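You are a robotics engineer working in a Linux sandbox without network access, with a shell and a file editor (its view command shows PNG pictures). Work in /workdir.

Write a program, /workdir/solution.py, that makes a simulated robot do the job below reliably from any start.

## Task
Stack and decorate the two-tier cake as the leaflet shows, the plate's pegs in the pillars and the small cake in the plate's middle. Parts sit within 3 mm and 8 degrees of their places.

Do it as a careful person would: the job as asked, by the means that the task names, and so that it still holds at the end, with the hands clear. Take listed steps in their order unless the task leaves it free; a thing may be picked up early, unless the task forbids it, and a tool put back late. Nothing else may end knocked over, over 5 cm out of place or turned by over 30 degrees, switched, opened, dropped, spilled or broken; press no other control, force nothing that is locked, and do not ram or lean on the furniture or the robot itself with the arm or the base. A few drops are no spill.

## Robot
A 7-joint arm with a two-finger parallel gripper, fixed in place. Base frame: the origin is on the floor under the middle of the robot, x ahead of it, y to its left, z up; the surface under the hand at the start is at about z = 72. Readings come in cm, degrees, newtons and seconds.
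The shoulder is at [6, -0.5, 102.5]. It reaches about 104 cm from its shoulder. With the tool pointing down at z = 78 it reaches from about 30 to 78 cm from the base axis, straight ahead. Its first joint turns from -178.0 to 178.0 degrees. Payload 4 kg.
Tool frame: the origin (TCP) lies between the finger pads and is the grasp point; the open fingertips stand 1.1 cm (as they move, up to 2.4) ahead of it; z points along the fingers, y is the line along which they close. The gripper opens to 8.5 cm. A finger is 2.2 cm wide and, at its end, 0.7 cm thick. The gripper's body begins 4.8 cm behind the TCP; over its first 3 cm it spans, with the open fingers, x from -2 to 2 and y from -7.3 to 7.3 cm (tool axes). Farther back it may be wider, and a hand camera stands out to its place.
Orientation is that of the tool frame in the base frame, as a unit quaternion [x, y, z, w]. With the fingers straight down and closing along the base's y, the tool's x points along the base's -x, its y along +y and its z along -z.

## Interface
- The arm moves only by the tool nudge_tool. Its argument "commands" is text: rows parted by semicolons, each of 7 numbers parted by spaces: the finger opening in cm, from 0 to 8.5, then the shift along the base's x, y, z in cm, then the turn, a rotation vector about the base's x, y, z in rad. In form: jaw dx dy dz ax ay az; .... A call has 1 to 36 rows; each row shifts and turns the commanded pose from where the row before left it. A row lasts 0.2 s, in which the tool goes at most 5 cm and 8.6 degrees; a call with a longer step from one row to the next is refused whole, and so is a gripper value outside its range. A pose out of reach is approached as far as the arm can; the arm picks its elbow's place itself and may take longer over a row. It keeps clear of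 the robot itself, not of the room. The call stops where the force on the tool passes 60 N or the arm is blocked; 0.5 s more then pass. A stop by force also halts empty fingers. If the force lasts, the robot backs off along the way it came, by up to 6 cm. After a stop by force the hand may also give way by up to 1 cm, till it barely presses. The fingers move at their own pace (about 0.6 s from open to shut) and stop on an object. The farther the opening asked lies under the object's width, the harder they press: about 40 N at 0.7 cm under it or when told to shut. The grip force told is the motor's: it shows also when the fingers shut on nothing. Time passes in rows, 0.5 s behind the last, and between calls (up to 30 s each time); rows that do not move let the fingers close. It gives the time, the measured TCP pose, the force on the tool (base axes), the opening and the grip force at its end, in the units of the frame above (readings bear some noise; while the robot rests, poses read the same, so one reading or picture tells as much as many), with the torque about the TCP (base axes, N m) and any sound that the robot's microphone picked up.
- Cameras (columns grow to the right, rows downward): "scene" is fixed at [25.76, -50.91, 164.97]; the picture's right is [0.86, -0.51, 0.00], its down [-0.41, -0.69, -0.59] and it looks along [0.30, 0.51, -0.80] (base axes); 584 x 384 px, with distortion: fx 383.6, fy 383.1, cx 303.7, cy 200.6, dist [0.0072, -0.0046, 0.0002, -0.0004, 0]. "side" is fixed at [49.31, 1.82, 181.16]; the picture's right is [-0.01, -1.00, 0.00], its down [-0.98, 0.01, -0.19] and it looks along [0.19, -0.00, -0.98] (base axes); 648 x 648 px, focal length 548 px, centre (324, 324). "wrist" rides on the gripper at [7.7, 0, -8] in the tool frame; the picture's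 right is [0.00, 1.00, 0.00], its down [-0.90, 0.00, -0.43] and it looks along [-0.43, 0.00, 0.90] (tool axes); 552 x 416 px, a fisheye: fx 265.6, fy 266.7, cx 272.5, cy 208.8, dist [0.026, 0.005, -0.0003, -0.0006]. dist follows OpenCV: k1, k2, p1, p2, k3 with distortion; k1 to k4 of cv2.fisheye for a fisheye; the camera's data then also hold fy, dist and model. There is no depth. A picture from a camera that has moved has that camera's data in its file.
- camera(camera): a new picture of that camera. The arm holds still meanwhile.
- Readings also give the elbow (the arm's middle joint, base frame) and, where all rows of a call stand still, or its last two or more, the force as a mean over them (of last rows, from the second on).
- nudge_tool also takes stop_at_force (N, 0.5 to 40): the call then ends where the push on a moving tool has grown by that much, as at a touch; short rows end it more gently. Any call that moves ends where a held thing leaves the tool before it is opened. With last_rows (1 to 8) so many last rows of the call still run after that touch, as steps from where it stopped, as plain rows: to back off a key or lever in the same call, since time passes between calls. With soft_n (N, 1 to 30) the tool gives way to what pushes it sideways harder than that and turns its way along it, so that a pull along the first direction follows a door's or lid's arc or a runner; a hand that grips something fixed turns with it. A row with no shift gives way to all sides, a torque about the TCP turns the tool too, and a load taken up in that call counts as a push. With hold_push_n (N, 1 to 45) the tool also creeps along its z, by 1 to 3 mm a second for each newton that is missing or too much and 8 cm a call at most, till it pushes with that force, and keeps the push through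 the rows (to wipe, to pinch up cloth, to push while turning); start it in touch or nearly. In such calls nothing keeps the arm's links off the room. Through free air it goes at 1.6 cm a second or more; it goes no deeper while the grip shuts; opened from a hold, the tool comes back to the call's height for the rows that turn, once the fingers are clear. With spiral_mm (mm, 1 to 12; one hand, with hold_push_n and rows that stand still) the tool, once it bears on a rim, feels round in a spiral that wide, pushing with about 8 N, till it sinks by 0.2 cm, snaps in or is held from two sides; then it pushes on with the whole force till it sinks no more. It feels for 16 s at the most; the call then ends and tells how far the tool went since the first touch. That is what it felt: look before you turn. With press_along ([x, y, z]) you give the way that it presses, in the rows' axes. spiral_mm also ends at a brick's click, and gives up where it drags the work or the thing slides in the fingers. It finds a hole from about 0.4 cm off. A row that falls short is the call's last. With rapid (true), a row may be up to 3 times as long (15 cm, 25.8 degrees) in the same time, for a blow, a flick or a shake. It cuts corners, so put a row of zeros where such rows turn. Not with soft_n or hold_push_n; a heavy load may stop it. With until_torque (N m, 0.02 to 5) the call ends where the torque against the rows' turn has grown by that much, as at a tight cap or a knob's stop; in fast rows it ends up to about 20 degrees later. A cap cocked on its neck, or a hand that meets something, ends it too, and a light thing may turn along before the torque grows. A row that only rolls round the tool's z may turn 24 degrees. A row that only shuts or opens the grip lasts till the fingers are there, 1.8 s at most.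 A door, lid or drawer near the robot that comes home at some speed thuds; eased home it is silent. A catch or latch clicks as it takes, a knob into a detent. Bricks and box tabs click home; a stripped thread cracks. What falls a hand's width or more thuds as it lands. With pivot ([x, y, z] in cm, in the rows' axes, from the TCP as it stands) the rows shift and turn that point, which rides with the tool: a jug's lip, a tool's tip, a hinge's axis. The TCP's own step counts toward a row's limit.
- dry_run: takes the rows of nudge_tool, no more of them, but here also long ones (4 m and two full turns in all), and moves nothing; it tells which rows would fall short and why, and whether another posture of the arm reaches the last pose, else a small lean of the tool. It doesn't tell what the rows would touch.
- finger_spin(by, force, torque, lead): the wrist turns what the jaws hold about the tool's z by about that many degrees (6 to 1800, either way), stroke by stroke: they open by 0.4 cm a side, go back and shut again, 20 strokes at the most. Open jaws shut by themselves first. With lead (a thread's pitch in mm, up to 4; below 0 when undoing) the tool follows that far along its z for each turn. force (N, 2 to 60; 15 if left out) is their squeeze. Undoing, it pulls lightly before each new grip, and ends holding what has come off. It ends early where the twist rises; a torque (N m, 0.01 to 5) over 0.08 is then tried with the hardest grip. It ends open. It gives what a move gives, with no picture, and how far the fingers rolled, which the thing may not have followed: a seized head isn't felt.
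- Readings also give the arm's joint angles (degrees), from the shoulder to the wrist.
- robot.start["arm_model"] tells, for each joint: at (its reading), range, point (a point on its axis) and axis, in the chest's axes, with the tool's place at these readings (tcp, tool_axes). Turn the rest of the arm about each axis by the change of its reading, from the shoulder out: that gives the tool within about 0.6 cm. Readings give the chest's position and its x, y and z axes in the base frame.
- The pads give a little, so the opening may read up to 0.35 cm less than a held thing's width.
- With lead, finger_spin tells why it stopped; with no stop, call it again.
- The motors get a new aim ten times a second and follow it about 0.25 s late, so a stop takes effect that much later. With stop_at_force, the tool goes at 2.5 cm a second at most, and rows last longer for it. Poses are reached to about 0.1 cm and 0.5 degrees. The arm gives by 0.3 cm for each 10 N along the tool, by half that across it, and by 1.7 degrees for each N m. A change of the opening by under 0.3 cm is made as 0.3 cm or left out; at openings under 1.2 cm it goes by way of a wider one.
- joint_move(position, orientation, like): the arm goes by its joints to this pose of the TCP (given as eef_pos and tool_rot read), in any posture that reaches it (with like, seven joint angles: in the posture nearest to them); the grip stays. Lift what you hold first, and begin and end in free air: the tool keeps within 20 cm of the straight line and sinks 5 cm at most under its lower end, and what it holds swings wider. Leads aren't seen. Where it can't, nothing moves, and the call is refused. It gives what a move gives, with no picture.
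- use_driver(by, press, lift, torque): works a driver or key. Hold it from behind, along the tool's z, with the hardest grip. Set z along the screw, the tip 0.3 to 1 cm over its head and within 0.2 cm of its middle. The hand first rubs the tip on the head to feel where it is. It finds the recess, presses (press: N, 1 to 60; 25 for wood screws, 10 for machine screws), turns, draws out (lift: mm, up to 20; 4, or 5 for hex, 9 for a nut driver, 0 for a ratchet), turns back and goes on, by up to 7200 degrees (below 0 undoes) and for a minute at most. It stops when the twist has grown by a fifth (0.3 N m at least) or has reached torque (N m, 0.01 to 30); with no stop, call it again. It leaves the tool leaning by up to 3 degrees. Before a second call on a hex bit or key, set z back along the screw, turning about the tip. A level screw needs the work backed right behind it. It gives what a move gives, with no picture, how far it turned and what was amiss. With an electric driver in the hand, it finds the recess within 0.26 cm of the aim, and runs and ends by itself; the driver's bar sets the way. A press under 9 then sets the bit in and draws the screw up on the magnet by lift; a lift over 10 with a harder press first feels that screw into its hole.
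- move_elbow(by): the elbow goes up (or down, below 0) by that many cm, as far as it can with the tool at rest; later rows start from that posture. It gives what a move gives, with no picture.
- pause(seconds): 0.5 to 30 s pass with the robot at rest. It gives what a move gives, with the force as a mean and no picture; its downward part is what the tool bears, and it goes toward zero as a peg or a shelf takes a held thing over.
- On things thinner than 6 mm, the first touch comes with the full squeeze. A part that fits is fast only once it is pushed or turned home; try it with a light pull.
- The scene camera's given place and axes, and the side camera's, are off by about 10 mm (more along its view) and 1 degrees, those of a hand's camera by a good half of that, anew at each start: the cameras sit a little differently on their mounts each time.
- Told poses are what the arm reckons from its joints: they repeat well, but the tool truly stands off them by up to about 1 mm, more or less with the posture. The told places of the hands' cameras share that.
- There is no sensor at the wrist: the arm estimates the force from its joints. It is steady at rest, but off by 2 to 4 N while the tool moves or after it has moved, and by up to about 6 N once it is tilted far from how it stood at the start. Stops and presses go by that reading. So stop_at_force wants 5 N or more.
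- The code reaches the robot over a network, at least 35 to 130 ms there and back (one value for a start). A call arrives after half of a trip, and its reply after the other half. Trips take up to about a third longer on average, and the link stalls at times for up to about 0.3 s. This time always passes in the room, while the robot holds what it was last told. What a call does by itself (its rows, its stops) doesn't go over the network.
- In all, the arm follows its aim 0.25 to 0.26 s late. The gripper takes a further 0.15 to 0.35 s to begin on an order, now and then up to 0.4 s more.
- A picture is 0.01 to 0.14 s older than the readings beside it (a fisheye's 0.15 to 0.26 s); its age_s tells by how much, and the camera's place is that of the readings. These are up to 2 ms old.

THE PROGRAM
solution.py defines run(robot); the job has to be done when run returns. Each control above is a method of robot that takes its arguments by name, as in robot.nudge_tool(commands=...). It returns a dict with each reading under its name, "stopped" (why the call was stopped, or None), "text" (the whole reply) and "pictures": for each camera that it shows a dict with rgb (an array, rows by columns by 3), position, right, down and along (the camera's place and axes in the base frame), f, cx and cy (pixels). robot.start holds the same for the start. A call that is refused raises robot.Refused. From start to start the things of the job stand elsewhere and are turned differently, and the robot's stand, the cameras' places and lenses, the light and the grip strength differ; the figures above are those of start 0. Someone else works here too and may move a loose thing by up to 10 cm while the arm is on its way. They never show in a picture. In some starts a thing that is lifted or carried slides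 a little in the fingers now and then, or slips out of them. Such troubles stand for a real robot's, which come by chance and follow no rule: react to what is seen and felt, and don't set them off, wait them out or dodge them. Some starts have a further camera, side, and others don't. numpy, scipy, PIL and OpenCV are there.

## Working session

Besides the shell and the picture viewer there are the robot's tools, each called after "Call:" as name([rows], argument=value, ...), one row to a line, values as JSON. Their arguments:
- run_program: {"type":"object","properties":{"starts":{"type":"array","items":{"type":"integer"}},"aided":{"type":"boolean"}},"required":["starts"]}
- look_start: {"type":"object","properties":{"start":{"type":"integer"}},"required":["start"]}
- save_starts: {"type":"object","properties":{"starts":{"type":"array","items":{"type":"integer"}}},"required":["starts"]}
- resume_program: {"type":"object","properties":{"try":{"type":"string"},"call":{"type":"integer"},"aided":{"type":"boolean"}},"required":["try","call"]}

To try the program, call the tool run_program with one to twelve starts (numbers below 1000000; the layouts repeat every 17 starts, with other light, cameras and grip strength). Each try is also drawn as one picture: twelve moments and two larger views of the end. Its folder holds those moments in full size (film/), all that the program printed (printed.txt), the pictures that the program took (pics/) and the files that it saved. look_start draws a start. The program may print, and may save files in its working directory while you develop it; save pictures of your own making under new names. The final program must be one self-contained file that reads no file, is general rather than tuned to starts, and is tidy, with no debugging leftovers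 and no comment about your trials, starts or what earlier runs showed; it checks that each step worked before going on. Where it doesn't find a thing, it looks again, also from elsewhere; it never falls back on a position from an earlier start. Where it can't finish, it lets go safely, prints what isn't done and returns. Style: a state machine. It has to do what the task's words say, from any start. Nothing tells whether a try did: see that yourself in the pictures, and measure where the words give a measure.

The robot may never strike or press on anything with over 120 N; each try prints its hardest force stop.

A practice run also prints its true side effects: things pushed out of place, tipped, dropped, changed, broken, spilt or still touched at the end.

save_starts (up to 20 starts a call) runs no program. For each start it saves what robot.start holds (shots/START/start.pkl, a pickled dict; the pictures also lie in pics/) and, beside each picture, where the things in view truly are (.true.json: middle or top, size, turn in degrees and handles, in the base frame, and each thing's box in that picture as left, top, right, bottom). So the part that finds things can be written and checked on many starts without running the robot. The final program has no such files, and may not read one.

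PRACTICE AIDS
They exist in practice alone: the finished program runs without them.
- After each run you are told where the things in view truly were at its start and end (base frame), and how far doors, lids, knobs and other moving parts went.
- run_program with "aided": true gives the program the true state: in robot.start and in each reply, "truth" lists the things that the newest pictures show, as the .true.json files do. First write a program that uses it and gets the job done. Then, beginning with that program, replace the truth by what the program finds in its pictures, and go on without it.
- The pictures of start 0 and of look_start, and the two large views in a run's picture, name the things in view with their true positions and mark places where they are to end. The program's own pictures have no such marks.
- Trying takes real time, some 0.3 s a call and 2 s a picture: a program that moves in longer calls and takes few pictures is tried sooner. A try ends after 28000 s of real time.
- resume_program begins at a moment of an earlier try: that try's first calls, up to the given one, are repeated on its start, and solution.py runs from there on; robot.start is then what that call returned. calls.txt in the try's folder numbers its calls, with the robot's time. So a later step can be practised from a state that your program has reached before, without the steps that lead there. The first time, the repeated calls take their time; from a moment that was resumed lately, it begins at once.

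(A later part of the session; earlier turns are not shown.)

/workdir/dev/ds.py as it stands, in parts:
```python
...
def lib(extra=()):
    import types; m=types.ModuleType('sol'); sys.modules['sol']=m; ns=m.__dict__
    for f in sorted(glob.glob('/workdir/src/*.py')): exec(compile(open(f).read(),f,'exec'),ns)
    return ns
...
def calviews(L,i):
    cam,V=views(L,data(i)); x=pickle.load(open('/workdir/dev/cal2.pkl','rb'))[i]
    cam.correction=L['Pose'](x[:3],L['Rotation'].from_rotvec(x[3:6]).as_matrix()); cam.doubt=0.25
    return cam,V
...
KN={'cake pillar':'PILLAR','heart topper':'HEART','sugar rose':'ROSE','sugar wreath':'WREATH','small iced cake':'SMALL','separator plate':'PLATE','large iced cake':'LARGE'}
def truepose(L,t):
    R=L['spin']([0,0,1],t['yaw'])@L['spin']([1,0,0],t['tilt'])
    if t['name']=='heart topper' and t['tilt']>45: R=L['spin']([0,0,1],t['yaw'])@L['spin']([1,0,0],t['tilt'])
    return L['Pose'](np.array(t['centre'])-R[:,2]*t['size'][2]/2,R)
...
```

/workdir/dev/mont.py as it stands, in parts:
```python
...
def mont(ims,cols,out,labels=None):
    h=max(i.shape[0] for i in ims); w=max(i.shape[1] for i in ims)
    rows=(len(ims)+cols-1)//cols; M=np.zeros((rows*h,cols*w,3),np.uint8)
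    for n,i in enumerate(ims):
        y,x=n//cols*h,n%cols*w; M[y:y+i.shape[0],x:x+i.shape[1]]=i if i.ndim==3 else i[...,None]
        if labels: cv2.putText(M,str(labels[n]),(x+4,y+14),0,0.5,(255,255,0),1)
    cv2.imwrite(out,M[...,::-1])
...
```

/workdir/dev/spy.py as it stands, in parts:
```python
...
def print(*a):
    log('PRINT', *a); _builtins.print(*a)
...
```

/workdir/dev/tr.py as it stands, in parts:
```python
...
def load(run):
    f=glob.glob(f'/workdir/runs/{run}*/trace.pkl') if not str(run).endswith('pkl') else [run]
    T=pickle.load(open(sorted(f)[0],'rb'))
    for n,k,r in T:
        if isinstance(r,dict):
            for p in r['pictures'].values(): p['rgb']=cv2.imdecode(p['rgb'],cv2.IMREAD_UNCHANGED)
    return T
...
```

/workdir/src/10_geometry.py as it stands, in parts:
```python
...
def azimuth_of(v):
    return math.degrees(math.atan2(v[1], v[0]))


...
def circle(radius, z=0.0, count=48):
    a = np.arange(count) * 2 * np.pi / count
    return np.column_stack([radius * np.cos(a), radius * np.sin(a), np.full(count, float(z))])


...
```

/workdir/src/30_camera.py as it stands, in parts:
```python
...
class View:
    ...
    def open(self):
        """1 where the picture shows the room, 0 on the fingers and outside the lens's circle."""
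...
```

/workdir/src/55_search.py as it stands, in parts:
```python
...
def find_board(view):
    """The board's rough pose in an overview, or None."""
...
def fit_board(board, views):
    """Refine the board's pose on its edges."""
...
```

```bash
cd /workdir && cat src/30_camera.py src/40_parts.py
```

```text
# ---------------------------------------------------------------------- the camera

BOARD_COLOUR = np.array([92, 140, 98], np.float32)


class View:
    """One picture of the wrist camera."""

    def __init__(self, picture, tool, gap, camera):
        self.rgb = camera.balanced(cv2.GaussianBlur(picture['rgb'].astype(np.float32), (0, 0), 0.5))
        self.told = Pose(picture['position'], np.column_stack([picture[k] for k in ('right', 'down', 'along')]))
        self.focal = np.array([picture['f'], picture['fy']])
        self.centre = np.array([picture['cx'], picture['cy']])
        self.distortion = np.array(picture['dist'], float)
        self.tool, self.gap, self.camera = tool, gap, camera
        self._open, self._shadings = None, {}

    @property
    def pose(self):
        return self.told * self.camera.correction

    def _stretch(self, angle):
        return 1 + angle ** 2 * np.polyval(self.distortion[::-1], angle ** 2)

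    def project(self, points):
        pose = self.pose
        q = (np.asarray(points, float) - pose.p) @ pose.R
        radius = np.hypot(q[..., 0], q[..., 1]) + 1e-9
        angle = np.minimum(np.arctan2(radius, q[..., 2]), 1.8)
        return q[..., :2] * (angle * self._stretch(angle) / radius)[..., None] * self.focal + self.centre

    def rays(self, pixels):
        m = (np.asarray(pixels, float) - self.centre) / self.focal
        angle = radius = norm(m) + 1e-9
        for _ in range(6):
            angle = radius / self._stretch(angle)
        return np.concatenate([m * (np.sin(angle) / radius)[..., None], np.cos(angle)[..., None]], -1) @ self.pose.R.T

    def on_level(self, pixels, height):
        """Where the rays through pixels meet a horizontal plane."""
        rays, eye = self.rays(pixels), self.pose.p
        return eye + rays * ((height - eye[2]) / np.minimum(rays[..., 2], -1e-3))[..., None]

    @property
    def open(self):
        """1 where the picture shows the room, 0 on the fingers and outside the lens's circle."""
        if self._open is None or self._open[0] is not self.camera.correction:
            rows, columns = np.indices(self.rgb.shape[:2])
            mask = (np.hypot(columns - self.centre[0], rows - self.centre[1]) < 1.08 * self.focal[0]).astype(np.float32)
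            balls = finger_balls(self.gap)
            centres = self.tool(balls[:, :3])
            radii = self.focal[0] * (balls[:, 3] + self.camera.doubt) / norm(centres - self.pose.p)
            for pixel, radius in zip(self.project(centres), radii):
                cv2.circle(mask, tuple(int(value) for value in pixel), int(radius), 0, -1)
            self._open = self.camera.correction, mask
        return self._open[1]

    def shading(self, colour):
        """How well each pixel matches a colour, from 0 to 1."""
        if colour not in self._shadings:
            self._shadings[colour] = colour(*cv2.split(self.rgb)).astype(np.float32)
        return self._shadings[colour]

    def sample(self, image, points):
        return sample(image, self.project(points))

    def shows(self, points):
        return self.sample(self.open, points) > 0.99


def sample(image, pixels):
    """The image's values at any array of pixel positions."""
    flat = np.asarray(pixels, np.float32).reshape(-1, 2)
    padded = np.resize(flat, (len(flat) // 1024 + 1, 1024, 2))
    values = cv2.remap(image, padded, None, cv2.INTER_LINEAR).reshape(-1, *image.shape[2:])
    return values[:len(flat)].reshape(np.shape(pixels)[:-1] + image.shape[2:])


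def grid(pose, half_x, half_y, step):
    """Points of a pose's xy plane, in rows and columns."""
    x, y = (step * np.arange(-round(half / step), round(half / step) + 1) for half in (half_x, half_y))
    return pose.p + x[:, None, None] * pose.x + y[None, :, None] * pose.y


class Camera:
    """Takes wrist pictures and knows how far the camera sits off its told place."""

    def __init__(self, arm):
        self.arm = arm
        self.correction = Pose()
        self.doubt = 0.8
        self.gain = np.ones(3, np.float32)

    def balanced(self, rgb):
        """The picture scaled so that the green board has its standard colour."""
        board = rgb[(rgb[..., 1] > 1.15 * rgb[..., 0]) & (rgb[..., 1] > 1.1 * rgb[..., 2]) & (rgb[..., 1] > 70)]
        if len(board) > 8000:
            self.gain = BOARD_COLOUR / np.median(board, axis=0)
        return rgb * self.gain

    def look(self):
        self.arm.rest()
        picture = self.arm.robot.camera(camera='wrist')['pictures']['wrist']
        return View(picture, self.arm.pose, self.arm.gap, self)


def viewpoint(target, distance, azimuth, lean, sight=10.0):
    """The tool pose that shows a target from a distance, the camera on the tool's side at that azimuth.

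    The tool leans by so many degrees towards the camera's side; the target lies sight degrees
    off the tool's z, seen from the camera.
    """
    R = axes(heading(azimuth, 90 - lean), heading(azimuth, -lean))
    seen = CAMERA_SEAT + distance * np.array([-math.sin(math.radians(sight)), 0, math.cos(math.radians(sight))])
    return Pose(target - R @ seen, R)

# ---------------------------------------------------------------------- the parts

TABLE_TOP = 72.0
BOARD_TOP = 73.0
BOARD_HALF = np.array([17.0, 36.0])
HOLDER_PLACES = np.array([(-0.6, -14.5, 0), (10.6, -14.4, 0), (10.8, 13.7, 0),
                          (9.15, 19.85, 0), (10.9, 25.6, 0), (9.1, 31.9, 0)])
LARGE_HEIGHT = 7.72
HOLES = np.array([(0, 0, 0), (1, 1, 0), (-1, 1, 0), (-1, -1, 0), (1, -1, 0)]) * 3.4
SPIGOT = 2.0

# Weights of red, green and blue that make a colour's edges stand out against the board.
WHITE = np.array([0.5, -0.68, 0.5], np.float32)
RED = np.array([1, -1, 0], np.float32)
GOLD = np.array([0.8, -0.28, -0.35], np.float32)


def ramp(value, low, high):
    return np.clip((value - low) / (high - low), 0, 1)


def is_green(r, g, b):
    return ramp((g - np.maximum(r, b)) / (g + 20), 0.06, 0.16)


def is_pale(r, g, b):
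    return (1 - is_green(r, g, b)) * ramp(np.minimum(np.minimum(r, g), b), 90, 130)


def is_red(r, g, b):
    return ramp((r - g) / (r + g + 30), 0.22, 0.34) * ramp(b - g, -25, -10)


def is_pink(r, g, b):
    return ramp((r - g) / (r + g + 30), 0.02, 0.12) * ramp(b - g, -15, 0)


def is_gold(r, g, b):
    glare = 0.8 * ramp(np.minimum(r, g), 150, 180) * (1 - is_green(r, g, b))
    return np.maximum(ramp((np.minimum(r, g) - b) / (r + 30), 0.1, 0.25), glare)


def lathe(*profile, count=24):
    """The corners of a round convex piece with these (radius, z) steps."""
    return np.vstack([circle(radius, z, count) for radius, z in profile])


def petals(*profile):
    """Like lathe, with five bulges."""
    corners = lathe(*profile, count=30)
    bulge = 0.07 * np.cos(5 * np.arctan2(corners[:, 1], corners[:, 0]))
    return corners + level(corners) * bulge[:, None]


def heart_half(side):
    rim = np.vstack([circle(1.05, count=24)[:, :2] + (1.05, 6.25), [(0, 3.85)]])
    return np.array([(side * x, y, z) for x, z in rim for y in (-0.25, 0.25)])


@dataclass(eq=False)
class Kind:
    """What is known beforehand about a sort of part."""
    name: str
    pieces: list                 # convex pieces that make its silhouette
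    drums: list                  # (radius, low, high) of the cylinders that bound it
    rests: tuple = ()            # (tilt, height of its middle, height of its widest level) on a flat top
    period: float = 0.0          # degrees after which its upright look repeats; 0 if it is round
    holders: tuple = ()          # the holders that it may stand in
    colour: object = is_pale
    tint: np.ndarray = field(default_factory=WHITE.copy)

    @property
    def height(self):
        return max(high for _, _, high in self.drums)

    @property
    def size(self):
        return max(self.height, 2 * max(radius for radius, _, _ in self.drums))

    def middle(self, pose):
        return pose([0, 0, self.height / 2])

    def resting(self, middle, yaw, tilt):
        R = spin(UP, yaw) @ spin(EX, tilt)
        return Pose(middle - R[:, 2] * self.height / 2, R)

    def solids(self, pose):
        if self is HEART:
            return [cylinder(pose, *drum) for drum in self.drums[:2]] + [box(pose, (-2.1, -0.3, 4.6), (2.1, 0.3, 7.3))]
        return [cylinder(pose, *drum) for drum in self.drums]

    def balls(self, pose):
        """Balls that roughly fill the part."""
        balls = []
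        for radius, low, high in self.drums:
            size = min(radius, (high - low) / 2)
            for z in np.linspace(low + size, high - size, math.ceil((high - low) / size / 2 + 0.2)):
                balls += [(*point, size) for point in pose(circle(radius - size, z, 1 if radius - size < 0.2 else 16))]
        return np.array(balls)


HOLDER = Kind('holder', [lathe((1.2, 0), (1.2, 2.2))], [(1.2, 0, 2.2)])
LARGE = Kind('large cake',
             [lathe((10.5, 0), (10.5, 0.6), count=72), lathe((8.5, 0.6), (8.5, 7.2), (8.0, 7.72), count=72)],
             [(10.5, 0, 0.7), (9.0, 0, 2.2), (8.55, 0, LARGE_HEIGHT)], [(0, LARGE_HEIGHT / 2, 7.4)])
SMALL = Kind('small cake',
             [lathe((5.25, 0), (5.25, 0.3), count=48), lathe((4.78, 0), (4.78, 4.9), (4.4, 5.3), count=48)],
             [(5.3, 0, 0.9), (4.8, 0, 5.3)], [(0, 2.65, 5.0)])
PLATE = Kind('separator plate', [lathe((6.76, 1.2), (6.76, 1.5), count=72)], [(6.8, 1.0, 1.5)], [(0, 0.75, 1.5)])
PILLAR = Kind('pillar',
              [lathe((0.3, 0), (0.5, 0.35), (0.5, 2)), lathe((1.15, 2), (1.15, 2.5), (0.88, 2.8)),
               lathe((0.88, 2), (0.88, 8)), lathe((1.15, 6.8), (1.15, 8))],
              [(0.5, 0, 2), (1.15, 2, 2.6), (0.9, 2, 8), (1.15, 6.8, 8)], [(90.5, 1.15, 1.15)], holders=(2, 3, 4, 5))
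ROSE = Kind('rose',
            [np.vstack([petals((1.25, 2.3), (1.82, 3.7)), lathe((1.35, 4.2), (0.8, 4.6))]),
             lathe((0.1, 0), (0.26, 0.5), (0.26, 1.9), count=12)],
            [(0.3, 0, 2), (1.85, 2, 4.1), (1.3, 4, 4.7)], [(0, 2.35, 3.7), (60, 1.3, 1.9)], 72,
            colour=is_red, tint=RED)
WREATH = Kind('wreath', [lathe((0.55, 0.6), (0.58, 1.0), count=12) + place for place in circle(2.24, count=10)],
              [(2.8, 0, 1.2)], [(0, 0.6, 1.0)], 36, colour=is_pink, tint=RED)
HEART = Kind('heart',
             [lathe((0.08, 0), (0.24, 0.5), (0.24, 4.2), count=12), lathe((0.8, 2), (0.8, 2.35)),
              heart_half(1), heart_half(-1)],
             [(0.25, 0, 4.8), (0.8, 2, 2.35), (2.1, 5.2, 7.3)], [(96, 0.68, 0.65)], 180, holders=(1,),
             colour=is_gold, tint=GOLD)
```

```bash
cd /workdir && cat src/50_sight.py src/55_search.py
```

```text
# ---------------------------------------------------------------------- measuring in pictures

def outline(view, pieces, pose, spacing=3.0):
    """Points (part frame) along a part's silhouette in a view, and the outward normals there."""
    hulls, points, normals, owners = [], [], [], []
    for number, piece in enumerate(pieces):
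        pixels = view.project(pose(piece))
        order = cv2.convexHull(pixels.astype(np.float32), returnPoints=False)[:, 0]
        corners, hull = piece[order], pixels[order]
        sides = np.roll(hull, -1, 0) - hull
        outward = unit(sides[:, ::-1] * [1, -1])
        ends = np.cumsum(norm(sides))
        along = np.arange(spacing / 2, ends[-1], spacing)
        side = np.searchsorted(ends, along)
        share = ((ends[side] - along) / norm(sides)[side])[:, None]
        points.append(corners[side] * share + np.roll(corners, -1, 0)[side] * (1 - share))
        normals.append(outward[side])
        owners.append(np.full(len(side), number))
        hulls.append((outward, (outward * hull).sum(1)))
    points, normals, owners = np.vstack(points), np.vstack(normals), np.concatenate(owners)
    beside = view.project(pose(points)) + 2 * normals
    free = view.shows(pose(points))
    for number, (outward, limits) in enumerate(hulls):
        free &= (owners == number) | ((beside @ outward.T - limits).max(1) > 0.5)
    return points[free], normals[free]


def edges(image, pixels, normals, reach):
    """How far along each normal the image falls off most clearly, and by how much it falls there."""
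    offsets = np.arange(-reach - 2, reach + 2.1, 0.5)
    across = normals[:, None, ::-1] * [1, -1]
    line = pixels[:, None] + offsets[:, None] * normals[:, None]
    profile = sum(sample(image, line + aside * across) for aside in (-1, 0, 1)) / 3
    fall, offsets = profile[:, :-6] - profile[:, 6:], offsets[3:-3]
    peaks = (fall[:, 1:-1] >= fall[:, :-2]) & (fall[:, 1:-1] >= fall[:, 2:])
    best = 1 + (peaks * fall[:, 1:-1] * np.exp(-0.5 * (offsets[1:-1] / reach) ** 2)).argmax(1)
    index = np.arange(len(pixels))
    before, at, after = (fall[index, best + step] for step in (-1, 0, 1))
    shift = np.clip(0.25 * (after - before) / np.maximum(2 * at - before - after, 1e-3), -0.25, 0.25)
    return offsets[best] + shift, at * peaks[index, best - 1]


def fit(kind, guess, views, leeway, frame=None, reaches=(8, 5, 3, 2.5)):
    """Move a guessed pose till the part's silhouette lies on the edges in the views.

    leeway: how far it may plausibly shift along and turn about the frame's axes (cm, degrees).
    Gives the pose and the share of the silhouette that edges confirm in each view.
    """
    frame = np.eye(3) if frame is None else frame
    middle = kind.middle(guess)

    def placed(change):
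        shift, turn = frame @ (change * leeway)[:3], frame @ np.radians(change * leeway)[3:]
        return guess.turned(Rotation.from_rotvec(turn).as_matrix(), middle).moved(shift)

    def misses(change):
        pose = placed(change)
        return np.concatenate([((view.project(pose(points)) - marks) * normals).sum(1)
                               for view, points, normals, marks, _ in found])

    change, images = np.zeros(6), [view.rgb @ kind.tint for view in views]
    for reach in reaches:
        found = []
        for view, image in zip(views, images):
            points, normals = outline(view, kind.pieces, placed(change))
            pixels = view.project(placed(change)(points))
            offsets, falls = edges(image, pixels, normals, reach)
            found.append((view, points, normals, pixels + offsets[:, None] * normals, np.clip(falls / 15 - 0.4, 0, 1)))
        clarity = np.concatenate([entry[-1] for entry in found])
        for _ in range(3):
            miss = misses(change)
            slopes = np.column_stack([(misses(change + 1e-3 * step) - miss) * 1e3 for step in np.eye(6)])
            weights = clarity / (1 + (miss / (0.3 * reach)) ** 2) / (0.5 * reach) ** 2
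            change -= np.linalg.solve((slopes.T * weights) @ slopes + np.eye(6), (slopes.T * weights) @ miss + change)
    confirmed = np.split((np.abs(misses(change)) < 1.5) & (clarity > 0.4), np.cumsum([len(entry[1]) for entry in found]))
    return placed(change), np.array([hits.mean() if len(hits) > 8 else 0.0 for hits in confirmed[:-1]])


def dark_dots(view, middle, half, step=0.04):
    """The centres of the round dark marks on a pale level surface around a point."""
    points = grid(Pose(middle), half, half, step)
    shade = view.sample(view.rgb[..., 1], points)
    size = int(2.2 / step) | 1
    ground = cv2.morphologyEx(cv2.blur(shade, (5, 5)), cv2.MORPH_CLOSE, np.ones((size, size), np.uint8))
    dark = ((shade < 0.72 * ground) & (ground > 130)).astype(np.uint8)
    dots = []
    for contour in cv2.findContours(dark, cv2.RETR_LIST, cv2.CHAIN_APPROX_NONE)[0]:
        moments = cv2.moments(contour)
        radius = step * math.sqrt(moments['m00'] / math.pi)
        if 0.25 < radius < 0.9 and step * cv2.minEnclosingCircle(contour)[1] < 1.3 * radius:
            dots.append(points[0, 0] + step * np.array([moments['m01'], moments['m10'], 0]) / moments['m00'])
    return np.reshape(dots, (-1, 3))

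class Search:
    """Finds parts on the table in a few views; what has been found is blanked out of them."""
    STEP = 0.15

    def __init__(self, views, board):
        self.views, self.board = views, board
        self.unexplained = [view.open.copy() for view in views]
        self.taken = []

    def blank(self, kind, pose):
        self.taken += kind.solids(pose)
        for view, mask in zip(self.views, self.unexplained):
            for piece in kind.pieces:
                cv2.fillConvexPoly(mask, cv2.convexHull(view.project(pose(piece)).round().astype(np.int32)), 0)

    def evidence(self, colour, points):
        """From 1 where every view shows the colour at a point to -1 where none does; 0 where none sees it."""
        shown, weights = [], []
        for view, mask in zip(self.views, self.unexplained):
            pixels = view.project(points)
            shown.append(sample(view.shading(colour), pixels))
            if colour in (is_pale, is_gold):
                behind = points + (points - view.pose.p) * (points[..., 2:] - BOARD_TOP) / (view.pose.p[2] - points[..., 2:])
                shown[-1] = np.minimum(shown[-1], 1 - 0.4 * ramp(overhang(self.board, behind), 0, 1))
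            weights.append((sample(mask, pixels) > 0.99) * norm(points - view.pose.p) ** -4)
        shown, weights = np.array(shown), np.array(weights)
        mean = (shown * weights).sum(0) / (weights.sum(0) + 1e-15)
        least = np.where(weights > 0.15 * weights.max(0), shown, 1).min(0)
        return np.where(weights.any(0), mean + least - 1, 0).astype(np.float32)

    def _stencil(self, kind, pose, height):
        """Weights that favour the part's colour inside its plan at a height and another colour around it."""
        pieces = [piece for piece in map(pose, kind.pieces) if piece[:, 2].max() > height - 0.5]
        half = int((np.abs(np.vstack(pieces)[:, :2]).max() + 1.2) / self.STEP)
        plan = np.zeros((2 * half + 1,) * 2, np.uint8)
        for piece in pieces:
            corners = 16 * (piece[:, 1::-1] / self.STEP + half)
            cv2.fillConvexPoly(plan, cv2.convexHull(corners.astype(np.int32)), 1, shift=4)
        away = cv2.distanceTransform(1 - plan, cv2.DIST_L2, 3) * self.STEP
        around = (away > 0.15) & (away < 0.9)
        return (plan / plan.sum() - 0.6 * around / around.sum()).astype(np.float32)

    def _on_table(self, kind, near, radius):
        """Likely poses of such a part on the board or the table, from the best match down."""
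        found = []
        for tilt, middle, widest in kind.rests:
            frame = Pose(level(near) + (BOARD_TOP + widest) * UP, self.board.R)
            points = grid(frame, *np.minimum(BOARD_HALF + 10, radius + kind.size / 2 + 1.5), self.STEP)
            evidence = self.evidence(kind.colour, points)
            if kind.size < 9:
                wide = cv2.morphologyEx(evidence, cv2.MORPH_OPEN, np.ones((int(5 / self.STEP),) * 2, np.uint8))
                evidence -= np.maximum(wide, 0)
            allowed = (norm(points - frame.p) < radius) & (overhang(self.board, points) < 4.5)
            for yaw in np.arange(0, 360, 10) if tilt else np.linspace(0, kind.period, 4 if kind.period else 1, False):
                stencil = self._stencil(kind, kind.resting(middle * UP, yaw, tilt), widest)
                score = np.where(allowed, cv2.filter2D(evidence, -1, stencil, borderType=cv2.BORDER_CONSTANT), -2)
                for _ in range(2):
                    best = np.unravel_index(score.argmax(), score.shape)
                    place = points[best] + (middle - widest) * UP
                    found.append((score[best], kind.resting(place, azimuth_of(self.board.x) + yaw, tilt)))
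                    cv2.circle(score, (int(best[1]), int(best[0])), int(3 / self.STEP), -2, -1)
        found.sort(key=lambda guess: -guess[0])
        poses = []
        for score, pose in found:
            if score > max(0.35, found[0][0] - 0.45) and len(poses) < 14 and not any(
                    norm(pose.p - other.p) < 2.5 and norm(pose.turn_to(other)) < 0.2 for other in poses):
                poses.append(pose)
        return poses + [other for pose in poses for other in self._off_board(kind, pose)]

    def _off_board(self, kind, pose):
        """How a part at the board's edge may stand instead: on the table, or tipped over the edge."""
        middle = kind.middle(pose)
        if overhang(self.board, middle) < -1.2:
            return []
        outward = max((sign * axis for axis in (self.board.x, self.board.y) for sign in (1, -1)),
                      key=lambda way: overhang(self.board, middle + way))
        eye = min((view.pose.p for view in self.views), key=lambda eye: norm(eye - middle))
        sight = (middle - eye) / abs(middle[2] - eye[2])
        return [pose.moved(sight * (BOARD_TOP - TABLE_TOP)), pose.turned(spin(np.cross(UP, outward), 10), middle)]

    def _in_holders(self, kind, near, radius):
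        """Poses of such a part in those holders over which its colour shows."""
        poses = []
        for holder in kind.holders:
            pose = self.board * Pose(HOLDER_PLACES[holder] + 0.2 * UP)
            probes = pose(circle(0.85, 7.9, 12) if kind is PILLAR else circle(0.1, 6.0, 4))
            if norm(level(pose.p - near)) < radius and self.evidence(kind.colour, probes).mean() > 0:
                poses += [pose * upright((0, 0, 0), yaw) for yaw in range(0, int(kind.period) or 1, 20)]
        return poses

    def find(self, kind, near=None, radius=60.0):
        """The pose of the most convincing part of this kind that is left, or None."""
        near = self.board.p if near is None else near
        best, merit = None, 0.62
        for guess in self._in_holders(kind, near, radius) + self._on_table(kind, near, radius):
            middle = kind.middle(guess)
            views = [view for view in self.views if view.shows(middle) and angle_between(view.pose.p - middle, UP) < 55]
            if views:
                lying = guess.z[2] < 0.8
                leeway = np.array([0.5, 0.5, 0.5, 3, 12 if lying else 3, 5 if lying and kind is HEART else 20])
                pose, shares = fit(kind, guess, views, leeway, guess.R)
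                free = all(solid(kind.middle(pose)) > 0.3 for solid in self.taken)
                if free and (shares.max() + shares.mean()) / 2 > merit:
                    best, merit = pose, (shares.max() + shares.mean()) / 2
        if best:
            self.blank(kind, best)
            best.merit = merit
        return best


def overhang(board, points):
    """How far points lie outside the board's edge; below 0 on the board."""
    return (np.abs(board.inverse()(points)[..., :2]) - BOARD_HALF).max(-1)


def find_board(view):
    """The board's rough pose in an overview, or None."""
    best, merit = None, 0.15
    for yaw in range(-12, 13, 2):
        points = grid(upright((57, -5, BOARD_TOP), yaw), 40, 60, 0.5)
        evidence = (view.shows(points) * (view.sample(view.shading(is_green), points) - 0.3)).astype(np.float32)
        score = cv2.blur(evidence, tuple(int(4 * half + 1) for half in BOARD_HALF[::-1]), borderType=cv2.BORDER_CONSTANT)
        if score.max() > merit:
            best, merit = upright(points[np.unravel_index(score.argmax(), score.shape)], yaw), score.max()
    return best


def fit_board(board, views):
    """Refine the board's pose on its edges."""
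    points, outward = [], []
    for axis, sign in itertools.product((0, 1), (-1, 1)):
        for along in np.arange(2 - BOARD_HALF[1 - axis], BOARD_HALF[1 - axis] - 1, 1.0):
            outward.append(sign * np.eye(3)[axis])
            points.append(outward[-1] * BOARD_HALF[axis] + along * np.eye(3)[1 - axis])
    points, outward = np.array(points), np.array(outward)
    slopes = np.column_stack([outward[:, :2], np.cross(points, outward)[:, 2]])
    for reach in (2.5, 1.0, 0.5):
        offsets = np.arange(-reach, reach + 0.01, 0.05)
        rows, misses = [], []
        for view in views:
            lines = board(points[:, None] + offsets[:, None] * outward[:, None])
            green = view.sample(view.shading(is_green), lines)
            inside = ((board(points) - view.pose.p) * (outward @ board.R.T)).sum(1) > 0
            good = inside & view.shows(lines).all(1) & (green[:, :3].min(1) > 0.8) & (green[:, -3:].max(1) < 0.2)
            rows.append(slopes[good])
            misses.append(green[good].sum(1) * 0.05 - reach)
        rows, misses = np.vstack(rows), np.concatenate(misses)
        if len(rows) > 20:
            x, y, turn = least_squares(lambda c: np.append(rows @ c - misses, 0.1 * c), np.zeros(3),
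                                       loss='cauchy', f_scale=0.15 * reach).x
            board = board * upright((x, y, 0), math.degrees(turn))
    return board
```

```bash
cd /workdir && cat dev/collect.py dev/spy.py dev/ds.py dev/tr.py dev/t_cal2.py dev/t_search.py
```

```text
def truth(spy, name):
    return [x for x in spy.truth if x['name'] == name]

def run(robot):
    arm = Arm(robot); cam = Camera(arm)
    NAMES = ('large iced cake','small iced cake','cake pillar','separator plate','sugar rose','sugar wreath','heart topper')
    arm.travel(Pose([48, -4, 112], axes(heading(0, 72), EX)), [box(Pose(), (-100, -100, 0), (100, 100, 88))])
    view = cam.look(); robot.trace[-1][1]['name'] = 'over'
    best = None
    for yaw in range(-6, 7):
        P = grid(upright([57, -5, 73], yaw), 38, 58, 0.5); im = view.sample(view.rgb, P)
        g = (im[..., 1] > 1.15 * im[..., 0]) & (im[..., 1] > 1.05 * im[..., 2]) & (im[..., 1] > 50)
        sc = cv2.blur((view.shows(P) * (g - 0.3)).astype(np.float32), (145, 69), borderType=cv2.BORDER_CONSTANT)
        i = np.unravel_index(sc.argmax(), sc.shape)
        if best is None or sc[i] > best[0]: best = sc[i], upright(P[i], yaw)
    board = best[1]; log('board', board.p, azimuth_of(board.x), best[0])
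    things = {(x['name'], tuple(x['centre'])): x for x in robot.truth + robot.start['truth'] if 'size' in x and x['name'] in NAMES}
    solids = [box(board, (-23, -42, -30), (23, 42, 0)), box(board, (21.5, -60, -30), (80, 60, 16)), box(board, (25, -60, -30), (80, 60, 33)),
              box(board, (30, -60, -30), (80, 60, 44)), box(board, (-40, -90, -30), (40, -44, 19)), box(Pose(), (-20, -17, 0), (20, 17, 87))]
    for x in things.values():
        solids.append(cylinder(upright([*x['centre'][:2], 0]), max(x['size'][:2]) / 2 if x['tilt'] < 45 else 4, 72, x['foot_top_z'][1]))
    def go(poses, name, costs=0):
        strain = arm.strain(poses, solids)[0] + costs
        strain[hand_clearance(solids, poses, arm.balls()) < 1.5] = np.inf
        for i in np.argsort(strain)[:3]:
            if np.isfinite(strain[i]):
                try:
                    arm.travel(poses[i], solids)
                except Setback as e:
                    log('setback', e); continue
                log('view', name, i, strain[i], np.degrees(arm.q)); cam.look(); robot.trace[-1][1]['name'] = name
                return poses[i]
        log('no view', name)
    for v in (25, 0, -25):
        go([viewpoint(board((0, v, 0)), 32, az, lean, 16) for az in (0, 15, -15) for lean in (12, 22, 32)], 'survey', np.tile([0, .2, .5], 3) + np.repeat([0, .3, .3], 3))
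    big = truth(robot, 'large iced cake') or [x for x in things.values() if x['name'] == 'large iced cake']
    c = np.array([*big[0]['centre'][:2], 80.7])
    a0 = azimuth_of(c)
    for az, lean, d, sight in ((0, 10, 20, 12), (75, 0, 15, 5), (75, 40, 17, 10), (-75, 40, 17, 10), (-75, 0, 15, 5), (0, 40, 17, 10)):
        opts = [(da, dl) for da in (0, 15, -15, 30, -30) for dl in (0, 10, -10)]
        go([viewpoint(c, d, a0 + az + da, lean + dl, sight) for da, dl in opts], 'calib', np.array([abs(a) / 30 + abs(b) / 20 for a, b in opts]))
    for x in sorted(things.values(), key=lambda x: x['centre'][1]):
        if x['name'] == 'large iced cake': continue
        t = np.array(x['centre'], float); d = 22 if x['size'][0] > 8 else 17
        opts = [(az, lean, dd) for az in range(-150, 181, 30) for lean in (0, 15, 30) for dd in (0, 4, 8)]
        poses = [viewpoint(t, d + dd, az, lean, 14) for az, lean, dd in opts]
        first = go(poses, x['name'], np.array([abs(l - 15) / 40 + dd / 8 for az, l, dd in opts]))
        if first is None: continue
        eye = first(CAMERA_SEAT) - t
        opts = [(az, lean, dd) for az in range(-150, 181, 30) for lean in (-20, 0, 20, 40) for dd in (0, 4, 8)]
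        poses = [viewpoint(t, d + dd, az, lean, 14) for az, lean, dd in opts]
        go(poses, x['name'], np.array([abs(angle_between(p(CAMERA_SEAT) - t, eye) - 35) / 15 + o[2] / 8 + norm(first.turn_to(p)) / 4 for p, o in zip(poses, opts)]))


# ---- development recorder
import pickle as _pickle, traceback as _traceback, time as _time, builtins as _builtins
np.set_printoptions(precision=2, suppress=True, linewidth=200)
_LOG = []
def log(*a):
    _LOG.append(' '.join(str(x) for x in a))
def print(*a):
    log('PRINT', *a); _builtins.print(*a)
def _pack(reply):
    r = {k: v for k, v in reply.items() if k not in ('text', 'pictures')}
    r['pictures'] = {n: {**p, 'rgb': cv2.imencode('.png', p['rgb'])[1]} for n, p in (reply.get('pictures') or {}).items()}
    return r
class _Spy:
    def __init__(s, robot):
        s._r = robot; s.start = robot.start; s.Refused = robot.Refused
        s.trace = [('start', {}, _pack(robot.start))]; s.truth = robot.start.get('truth'); s.npic = 0
    def __getattr__(s, name):
        def call(**kw):
            try:
                reply = getattr(s._r, name)(**kw)
            except s.Refused as e:
                s.trace.append((name, kw, str(e))); log(f'  #{len(s.trace)-1} {name} REFUSED {e}'); raise
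            s.trace.append((name, kw, _pack(reply)))
            n = len(s.trace) - 1
            if name == 'camera':
                s.truth = reply.get('truth'); log(f'  #{n} camera {s.npic}'); s.npic += 1
            elif name != 'pause':
                log(f'  #{n} {name[:5]} t={reply["t"]} p={reply["eef_pos"]} gap={reply["finger_gap"]}/{reply["gripper_force"]} F={reply["contact_force"]}', reply['stopped'] or '')
            return reply
        return call
_run = run
def run(robot):
    spy = _Spy(robot); t0 = _time.process_time()
    try:
        _run(spy)
    except Exception:
        log(_traceback.format_exc()); _builtins.print(_traceback.format_exc()[-600:])
    finally:
        log('cpu', _time.process_time() - t0, 'calls', len(spy.trace), 'pics', spy.npic)
        open('log.txt', 'w').write('\n'.join(_LOG) + '\n')
        _pickle.dump(spy.trace, open('trace.pkl', 'wb'))
import sys,glob,pickle,os; sys.path.insert(0,'/workdir/dev')
import numpy as np, cv2
import tr
from mont import mont
np.set_printoptions(precision=2, suppress=True, linewidth=200)
RUNS=sorted(glob.glob('/workdir/runs/02[45]_start*'),key=lambda r:int(r.split('start')[1])%17)
def lib(extra=()):
    import types; m=types.ModuleType('sol'); sys.modules['sol']=m; ns=m.__dict__
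    for f in sorted(glob.glob('/workdir/src/*.py')): exec(compile(open(f).read(),f,'exec'),ns)
    return ns
def data(i):
    f=f'/workdir/dev/cache{i}.pkl'
    if not os.path.exists(f): pickle.dump(tr.shots(tr.load(RUNS[i]+'/trace.pkl')),open(f,'wb'))
    return pickle.load(open(f,'rb'))
def views(L,S,cam=None):
    cam=cam or L['Camera'](None); out=[]
    for s in S:
        st=s['state']; v=L['View'](s['pic'],L['Pose'](st['eef_pos'],L['Rotation'].from_quat(st['tool_rot']).as_matrix()),st['finger_gap'],cam)
        v.name=s['name']; v.truth=s['truth']; v.raw=s['pic']['rgb']; out.append(v)
    return cam,out
def truth(V,name):
    return [x for x in (V.truth or []) if x['name']==name]
def calviews(L,i):
    cam,V=views(L,data(i)); x=pickle.load(open('/workdir/dev/cal2.pkl','rb'))[i]
    cam.correction=L['Pose'](x[:3],L['Rotation'].from_rotvec(x[3:6]).as_matrix()); cam.doubt=0.25
    return cam,V
def nearest_truth(v,name):
    t=truth(v,name); a=v.tool(np.array([7.7,0,-8])); d=v.tool.R@np.array([-np.sin(.244),0,np.cos(.244)])
    return min(t,key=lambda x:np.linalg.norm(np.cross(x['centre']-a,d))) if t else None
def gridded(im,step,every=1.0):
    im=np.ascontiguousarray(np.clip(im,0,255).astype(np.uint8)); h,w=im.shape[:2]
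    for k in np.arange(-20,21):
        for ax,n in((0,h),(1,w)):
            p=int(round((n-1)/2+k*every/step))
            if 0<=p<n:
                if ax==0: im[p,::4]=(255,0,0) if k==0 else (0,0,255)
                else: im[::4,p]=(255,0,0) if k==0 else (0,0,255)
    return im
KN={'cake pillar':'PILLAR','heart topper':'HEART','sugar rose':'ROSE','sugar wreath':'WREATH','small iced cake':'SMALL','separator plate':'PLATE','large iced cake':'LARGE'}
def truepose(L,t):
    R=L['spin']([0,0,1],t['yaw'])@L['spin']([1,0,0],t['tilt'])
    if t['name']=='heart topper' and t['tilt']>45: R=L['spin']([0,0,1],t['yaw'])@L['spin']([1,0,0],t['tilt'])
    return L['Pose'](np.array(t['centre'])-R[:,2]*t['size'][2]/2,R)
def overlay(L,v,kind,pose,size=200,zoom=2,col=(255,0,0),base=None):
    u=v.project(kind.middle(pose)); M=np.array([[zoom,0,size*zoom/2-zoom*u[0]],[0,zoom,size*zoom/2-zoom*u[1]]])
    im=cv2.warpAffine(np.clip(v.rgb,0,255).astype(np.uint8),M,(int(size*zoom),int(size*zoom)),flags=cv2.INTER_CUBIC)
    for p in v.project(pose(L['outline'](v,kind.pieces,pose)[0]))@M[:,:2].T+M[:,2]: cv2.circle(im,tuple(int(round(x*16)) for x in p),14,col,-1,cv2.LINE_AA,4)
    return im
import pickle,cv2,numpy as np,glob,sys
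def load(run):
    f=glob.glob(f'/workdir/runs/{run}*/trace.pkl') if not str(run).endswith('pkl') else [run]
    T=pickle.load(open(sorted(f)[0],'rb'))
    for n,k,r in T:
        if isinstance(r,dict):
            for p in r['pictures'].values(): p['rgb']=cv2.imdecode(p['rgb'],cv2.IMREAD_UNCHANGED)
    return T
def shots(T):
    out=[]; last=None
    for i,(n,k,r) in enumerate(T):
        if not isinstance(r,dict): continue
        if 'eef_pos' in r: last=r
        if n=='camera' and 'wrist' in r['pictures']: out.append(dict(call=i,name=k.get('name',''),pic=r['pictures']['wrist'],state=last,truth=r.get('truth')))
    return out
if __name__=='__main__':
    from mont import mont
    S=shots(load(sys.argv[1])); idx=[i for i in eval(sys.argv[2]) if i<len(S)]; cols=int(sys.argv[3]); sc=float(sys.argv[4]) if len(sys.argv)>4 else 1
    mont([cv2.resize(S[i]['pic']['rgb'],None,fx=sc,fy=sc,interpolation=cv2.INTER_CUBIC if sc>1 else cv2.INTER_AREA) for i in idx],cols,'/workdir/v/m.png',[f"{i} {S[i]['name']}" for i in idx])
import sys; sys.path.insert(0,'/workdir/dev')
from t_cal import *
CAL={}
for mode in (1,):
 for i in range(17):
    cam,V=views(L,data(i)); C=[v for v in V if v.name in('calib','survey','over')]
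    t=truth(C[-1],'large iced cake')[0]; c=np.array([*t['centre'][:2],80.72])
    H=np.array([[0,0,0],[1,1,0],[-1,1,0],[-1,-1,0],[1,-1,0]],float)*3.4
    x0=pickle.load(open('/workdir/dev/cal.pkl','rb'))[i]; cam.correction=Pose(x0[:3],Rotation.from_rotvec(x0[3:6]).as_matrix())
    obs=[]
    for n,v in enumerate(C):
        D=dark_dots(v,c,7.5)
        for k,h in enumerate(upright(c,t['yaw'])(H)):
            d=[x for x in D if norm(x[0]-h)<0.8]
            if len(d)==1: obs.append((n,k,v.project(d[0][0])))
    def res(x,ff):
        cam.correction=Pose(x[:3],Rotation.from_rotvec(x[3:6]).as_matrix()); P=upright(c+x[6:9],t['yaw']+x[9])(H)
        for v in C: v.focal=np.array([265.6,266.7])*(1+x[10]*ff)
        o=x[11:].reshape(-1,3)
        return np.concatenate([(C[n].project(P[k]+o[n])-u)/0.15 for n,k,u in obs]+[[x[10]/0.05,x[8]/0.1],x[11:]/0.04])
    for ff in (1,0):
        r=least_squares(res,np.zeros(11+3*len(C)),args=(ff,)); x=r.x
        if ff: f='f %.4f cost %.0f'%(x[10],r.cost)
    cov=np.linalg.pinv(r.jac.T@r.jac)
    print(i,len(obs),'cost %.0f'%r.cost,x[:3],np.degrees(x[3:6]),'cake',x[6:10],'off %.3f'%x[11:].std(),f)
    CAL[i]=x
 s=np.sqrt(np.diag(cov)); print(s[:3],np.degrees(s[3:6]),s[6:10])
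pickle.dump(CAL,open('/workdir/dev/cal2.pkl','wb'))
import sys,time; sys.path.insert(0,'/workdir/dev')
from ds import *
L=lib(); globals().update({k:v for k,v in L.items() if not k.startswith('__')})
HO=[]
for i in eval(sys.argv[1]):
    cam,V=calviews(L,i); W=[v for v in V if v.name=='survey']; t0=time.time()
    T={(t['name'],tuple(t['centre'])):t for v in W for t in v.truth}.values()
    b=fit_board(find_board(V[0]),W); tb=[t for v in V for t in truth(v,'green prep board')]
    out=f"{i} board {b.p[:2]-tb[0]['centre'][:2] if tb else 0} {azimuth_of(b.x)-90-tb[0]['yaw'] if tb else 0:.1f} "
    S=Search(W,b)
    for name in ['large iced cake','small iced cake','separator plate','sugar rose','sugar wreath','heart topper']+['cake pillar']*5:
        kind=L[KN[name]]; p=S.find(kind)
        if name=='heart topper':
            for h in HOLDER_PLACES: S.blank(HOLDER,b*Pose(h))
        if p is None: out+=f'| {kind.name[:4]} none '; continue
        t=min((t for t in T if t['name']==name),key=lambda t:norm(t['centre']-kind.middle(p))); e=norm(t['centre']-kind.middle(p))
        out+=f"| {kind.name[:4]} {p.merit:.2f} {e:.2f}{' !!' if e>.45 or abs(angle_between(p.z,UP)-t['tilt'])>8 else ''} "
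    print(out,'%.1fs'%(time.time()-t0))
```

```bash
cd /workdir && ls v runs | head -100; cat dev/t_cal.py dev/mont.py; python3 -c "
import pickle
T=pickle.load(open('dev/truth17.pkl','rb'))
print(type(T), len(T))
k=list(T)[0] if isinstance(T,dict) else 0
for x in T[k]: print(x)
"
```

```text
runs:
002_start14
003_start14
004_start14
005_start14
006_start2
007_start10
008_start10
009_start10
010_start10
011_start10
012_start10
013_start2
014_start2
014_start5
015_start14
016_start14
017_start10
017_start4
018_start10
018_start4
019_start10
019_start14
020_start10
020_start14
021_start10
021_start14
021_start5
022_start0
023_start0
024_start17
024_start18
024_start19
024_start20
024_start21
024_start22
024_start23
024_start24
024_start25
025_start10
025_start26
025_start28
025_start29
025_start30
025_start31
025_start32
025_start33

v:
a.txt
b.txt
leaf0.png
m.png
mat0.png
side0.png
side1.png
side2.png
import sys; sys.path.insert(0,'/workdir/dev')
from ds import *
L=lib(); globals().update({k:v for k,v in L.items() if not k.startswith('__')})
def dark_dots(view, middle, half, step=0.04):
    points = grid(Pose(middle), half, half, step)
    shade = view.sample(view.rgb[..., 1], points)
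    size = int(2.2 / step) | 1
    ground = cv2.morphologyEx(cv2.blur(shade,(5,5)), cv2.MORPH_CLOSE, np.ones((size, size), np.uint8))
    dark = ((shade < 0.72 * ground) & (ground > 130)).astype(np.uint8)
    dots = []
    for contour in cv2.findContours(dark, cv2.RETR_EXTERNAL, cv2.CHAIN_APPROX_NONE)[0]:
        m = cv2.moments(contour)
        radius = step * math.sqrt(m['m00'] / math.pi)
        if 0.25 < radius < 1.0 and step * cv2.minEnclosingCircle(contour)[1] < 1.3 * radius:
            dots.append((points[0, 0] + step * np.array([m['m01'], m['m10'], 0]) / m['m00'], radius))
    return dots
if __name__=='__main__':
  CAL={}
  for i in range(17):
    cam,V=views(L,data(i)); C=[v for v in V if v.name=='calib']
    t=truth(C[0],'large iced cake')[0]; c=np.array([*t['centre'][:2],80.7])
    H=np.array([[0,0,0],[1,1,0],[-1,1,0],[-1,-1,0],[1,-1,0]],float)
    obs=[]; rad=[]
    for v in C:
        D=dark_dots(v,c,7.5)
        for k,h in enumerate(upright(c,t['yaw'])(H*3.47)):
            d=[x for x in D if norm(x[0]-h)<1.8]
            if len(d)==1: obs.append((v,k,v.project(d[0][0]))); rad.append((k,d[0][1]))
    def res(x,ff):
        cam.correction=Pose(x[:3],Rotation.from_rotvec(x[3:6]).as_matrix()); P=upright(c+x[6:9],t['yaw']+x[9])(H*(3.47+x[10]))
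        for v in C: v.focal=np.array([265.6,266.7])*(1+x[11]*ff)
        return np.concatenate([v.project(P[k])-u for v,k,u in obs]+[[x[11]*1e-3]])
    for ff in (1,0):
        r=least_squares(res,np.zeros(12),args=(ff,)); x=r.x
        if ff: f='f %.4f rms %.2f z %.2f'%(x[11],r.fun.std(),x[8])
    cov=np.linalg.pinv(r.jac[:,:11].T@r.jac[:,:11])*r.fun.var()
    rad=np.array(rad)
    print(i,len(obs),'rms %.2f'%r.fun.std(),x[:3],np.degrees(x[3:6]),'cake',x[6:10],'%.3f'%(3.47+x[10]),'r %.2f %.2f'%(rad[rad[:,0]==0,1].mean(),rad[rad[:,0]>0,1].mean()),f)
    CAL[i]=x
  print(np.sqrt(np.diag(cov)).round(3))
  pickle.dump(CAL,open('/workdir/dev/cal.pkl','wb'))
import cv2,numpy as np,pickle,sys
def mont(ims,cols,out,labels=None):
    h=max(i.shape[0] for i in ims); w=max(i.shape[1] for i in ims)
    rows=(len(ims)+cols-1)//cols; M=np.zeros((rows*h,cols*w,3),np.uint8)
    for n,i in enumerate(ims):
        y,x=n//cols*h,n%cols*w; M[y:y+i.shape[0],x:x+i.shape[1]]=i if i.ndim==3 else i[...,None]
        if labels: cv2.putText(M,str(labels[n]),(x+4,y+14),0,0.5,(255,255,0),1)
    cv2.imwrite(out,M[...,::-1])
if __name__=='__main__':
    S=pickle.load(open(sys.argv[1],'rb')); idx=eval(sys.argv[2]); cols=int(sys.argv[3]); sc=float(sys.argv[4]) if len(sys.argv)>4 else 1
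    mont([cv2.resize(S[i]['pic']['rgb'],None,fx=sc,fy=sc,interpolation=cv2.INTER_CUBIC if sc>1 else cv2.INTER_AREA) for i in idx],cols,'v/m.png',[f"{i} {S[i]['name']}" for i in idx])
<class 'dict'> 17
{'name': 'large iced cake', 'centre': [72.5, -3.7, 76.8], 'size': [21.0, 21.0, 7.7], 'yaw': -4.0, 'tilt': 0, 'foot_top_z': [73.0, 80.7]}
{'name': 'cake pillar', 'centre': [70.9, 10.8, 74.1], 'size': [2.3, 2.3, 8.0], 'yaw': 157.0, 'tilt': 91, 'foot_top_z': [72.6, 75.7]}
{'name': 'cake pillar', 'centre': [68.9, 21.9, 74.1], 'size': [2.3, 2.3, 8.0], 'yaw': -133.0, 'tilt': 91, 'foot_top_z': [72.6, 75.7]}
{'name': 'cake pillar', 'centre': [57.8, -6.9, 74.1], 'size': [2.3, 2.3, 8.0], 'yaw': -88.0, 'tilt': 91, 'foot_top_z': [72.6, 75.7]}
{'name': 'cake pillar', 'centre': [52.1, -4.7, 74.1], 'size': [2.3, 2.3, 8.0], 'yaw': 131.0, 'tilt': 91, 'foot_top_z': [72.6, 75.7]}
{'name': 'sugar rose', 'centre': [59.0, -26.9, 75.3], 'size': [3.6, 3.6, 4.7], 'yaw': 50.0, 'tilt': 0, 'foot_top_z': [73.0, 77.7]}
{'name': 'separator plate', 'centre': [50.0, 21.4, 73.7], 'size': [13.6, 13.6, 1.5], 'yaw': -135.0, 'tilt': 0, 'foot_top_z': [73.0, 74.5]}
{'name': 'small iced cake', 'centre': [58.4, -39.5, 75.6], 'size': [10.6, 10.6, 5.3], 'yaw': -118.0, 'tilt': 11, 'foot_top_z': [71.6, 79.5]}
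{'name': 'sugar wreath', 'centre': [73.0, -36.6, 73.6], 'size': [5.6, 5.6, 1.2], 'yaw': 149.0, 'tilt': 0, 'foot_top_z': [73.0, 74.2]}
{'name': 'heart topper', 'centre': [52.2, -19.8, 73.7], 'size': [4.2, 1.6, 7.3], 'yaw': 122.0, 'tilt': 96, 'foot_top_z': [72.5, 74.8]}
```

View /workdir/start0/pics/000_side.png

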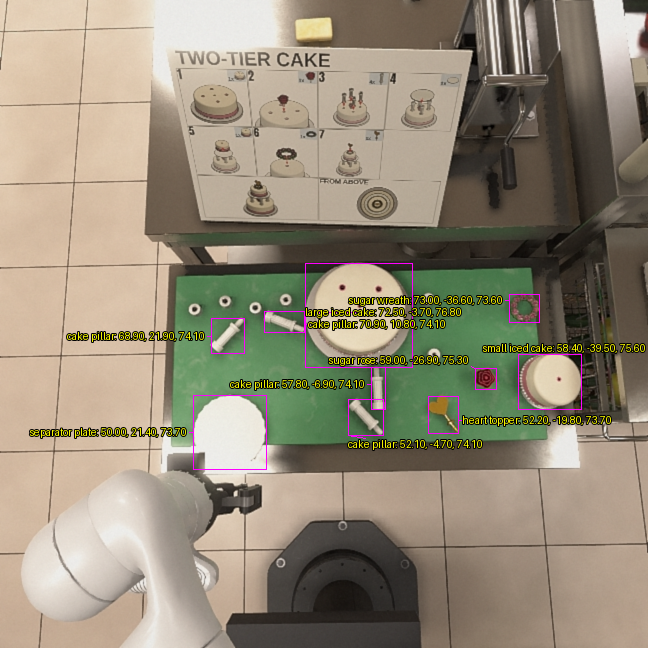

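```bash
cd /workdir && cat > dev/lay.py <<'E'
import sys; sys.path.insert(0,'/workdir/dev')
from ds import *
L=lib(); globals().update({k:v for k,v in L.items() if not k.startswith('__')})
T=pickle.load(open('dev/truth17.pkl','rb'))
ims=[]
for i in range(17):
    cam,V=calviews(L,i); W=[v for v in V if v.name=='survey']
    b=fit_board(find_board(V[0]),W)
    im=np.full((250,440,3),255,np.uint8); f=lambda p:np.round(np.stack([220-(p[...,1]+5)*4.6,240-(p[...,0]-33)*4.6],-1)).astype(np.int32)
    cv2.fillConvexPoly(im,f(b(np.array([(-17,-36,0),(17,-36,0),(17,36,0),(-17,36,0.)]))),(150,200,150))
    for h in HOLDER_PLACES: cv2.circle(im,tuple(f(b(h))),5,(0,0,0),1)
    for t in T[i]:
        if t['name'] not in KN: continue
        k=L[KN[t['name']]]; p=truepose(L,t)
        col={'ROSE':(255,0,0),'HEART':(220,160,0),'WREATH':(255,100,200),'PILLAR':(0,0,255),'PLATE':(120,120,120)}.get(KN[t['name']],(200,180,140))
        for piece in k.pieces: cv2.fillConvexPoly(im,cv2.convexHull(f(p(piece))),col)
    ims.append(im)
    print(i,b.p[:2],'%.1f'%azimuth_of(b.x),' '.join(f"{t['name'].split()[0 if t['name'][0] in 'lh' or t['name'][:2] in('sm','se') else 1][:4]}({t['centre'][0]:.0f},{t['centre'][1]:.0f}{',t%d'%t['tilt'] if t['tilt'] else ''})" for t in T[i] if t['name'] in KN))
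mont(ims,4,'v/m.png',list(range(17)))
E
python3 dev/lay.py
```

```text
0 [64.39 -2.88] -0.2 larg(72,-4) pill(71,11,t91) pill(69,22,t91) pill(58,-7,t91) pill(52,-5,t91) rose(59,-27) sepa(50,21) smal(58,-40,t11) wrea(73,-37) hear(52,-20,t96)
1 [53.07 -5.21] -1.6 larg(52,-5) pill(59,10,t91) pill(60,20,t90) pill(57,27,t91) pill(54,-21,t90) rose(45,-21) sepa(43,15) smal(40,-38) wrea(58,-36) hear(60,-23,t96)
2 [46.96  1.27] 1.0 larg(45,1) pill(52,30,t91) pill(51,18,t91) pill(55,14,t91) pill(49,14,t91) rose(31,9) sepa(35,27) smal(46,-26) wrea(58,-26) hear(51,-13,t96)
3 [54.27 -7.58] 0.1 larg(52,-8) pill(54,9,t91) pill(48,26,t91) pill(59,18,t91) pill(55,24,t91) rose(60,-43) sepa(41,14) smal(44,-30) wrea(64,-30) hear(55,-24,t96)
4 [62.61  1.81] 1.1 larg(65,2) pill(65,16,t91) pill(68,22,t91) pill(72,22) pill(47,1,t91) rose(52,-12) sepa(55,31) smal(53,-24) wrea(71,-32) hear(69,-13,t96)
5 [67.7 -6.6] -2.7 larg(59,-6) pill(77,-9,t91) pill(74,25,t91) pill(78,-2,t91) pill(63,-17,t91) rose(69,-37) sepa(57,16) smal(55,-33) wrea(76,-36) hear(75,-23,t96)
6 [ 48.11 -14.33] 0.3 larg(47,-14) pill(55,19,t90) pill(59,15,t90) pill(55,4,t90) pill(55,-1,t90) rose(48,-29) sepa(43,10) smal(41,-43) wrea(56,-32) hear(41,-33,t96)
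7 [61.48  1.4 ] -0.7 larg(60,1) pill(68,23,t91) pill(64,26,t90) pill(63,34,t91) pill(69,31,t91) rose(56,-34) sepa(49,27) smal(53,-17) wrea(70,-29) hear(67,-14,t96)
8 [49.29 -3.53] -1.9 larg(52,-4) pill(56,29,t91) pill(58,23,t91) pill(51,16,t91) pill(56,10,t90) rose(51,-35) sepa(42,22) smal(56,-25) wrea(58,-37) hear(42,-39,t90)
9 [59.16 -2.51] 0.0 larg(58,-2) pill(68,29) pill(63,32,t95) pill(64,18,t91) pill(70,15,t90) rose(69,-28) sepa(51,21) smal(43,-29) wrea(68,-36) hear(64,-23,t96)
10 [53.44 -0.35] 1.1 larg(62,-0) pill(62,31) pill(55,19,t91) pill(66,19,t91) pill(59,26,t91) rose(48,-16) sepa(43,24) smal(46,-30) wrea(40,-19) hear(62,-25,t96)
11 [67.74 -8.22] 2.5 larg(58,-8) pill(72,-8,t91) pill(75,18,t91) pill(74,8,t91) pill(72,13,t91) rose(75,-1) sepa(54,16) smal(54,-30) wrea(74,-43) hear(74,-22,t96)
12 [63.12 -6.4 ] -3.5 larg(62,-6) pill(67,10,t91) pill(72,18,t91) pill(74,12) pill(71,7,t91) rose(49,-29) sepa(53,15) smal(60,-38) wrea(70,-32) hear(65,-23,t96)
13 [ 48.92 -10.33] 0.7 larg(54,-10) pill(37,7,t91) pill(59,15) pill(55,16,t91) pill(36,2,t91) rose(43,-29) sepa(39,20) smal(35,-42) wrea(60,-34) hear(53,-39,t96)
14 [53.44 -7.72] 0.3 larg(52,-8) pill(62,8,t91) pill(64,18) pill(59,27,t96) pill(60,19,t90) rose(52,-33) sepa(43,18) smal(40,-37) wrea(59,-31) hear(64,-22)
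15 [59.18  2.5 ] -0.0 larg(58,2) pill(68,28,t90) pill(68,36,t91) pill(62,23,t91) pill(62,32,t91) rose(56,-34) sepa(44,30) smal(48,-25) wrea(64,-22) hear(69,-30,t96)
16 [ 52.47 -10.54] -0.9 larg(51,-11) pill(51,14,t91) pill(54,23,t95) pill(59,11,t91) pill(58,22,t91) rose(58,-25) sepa(40,9) smal(46,-39) wrea(63,-44) hear(50,-30,t96)
```

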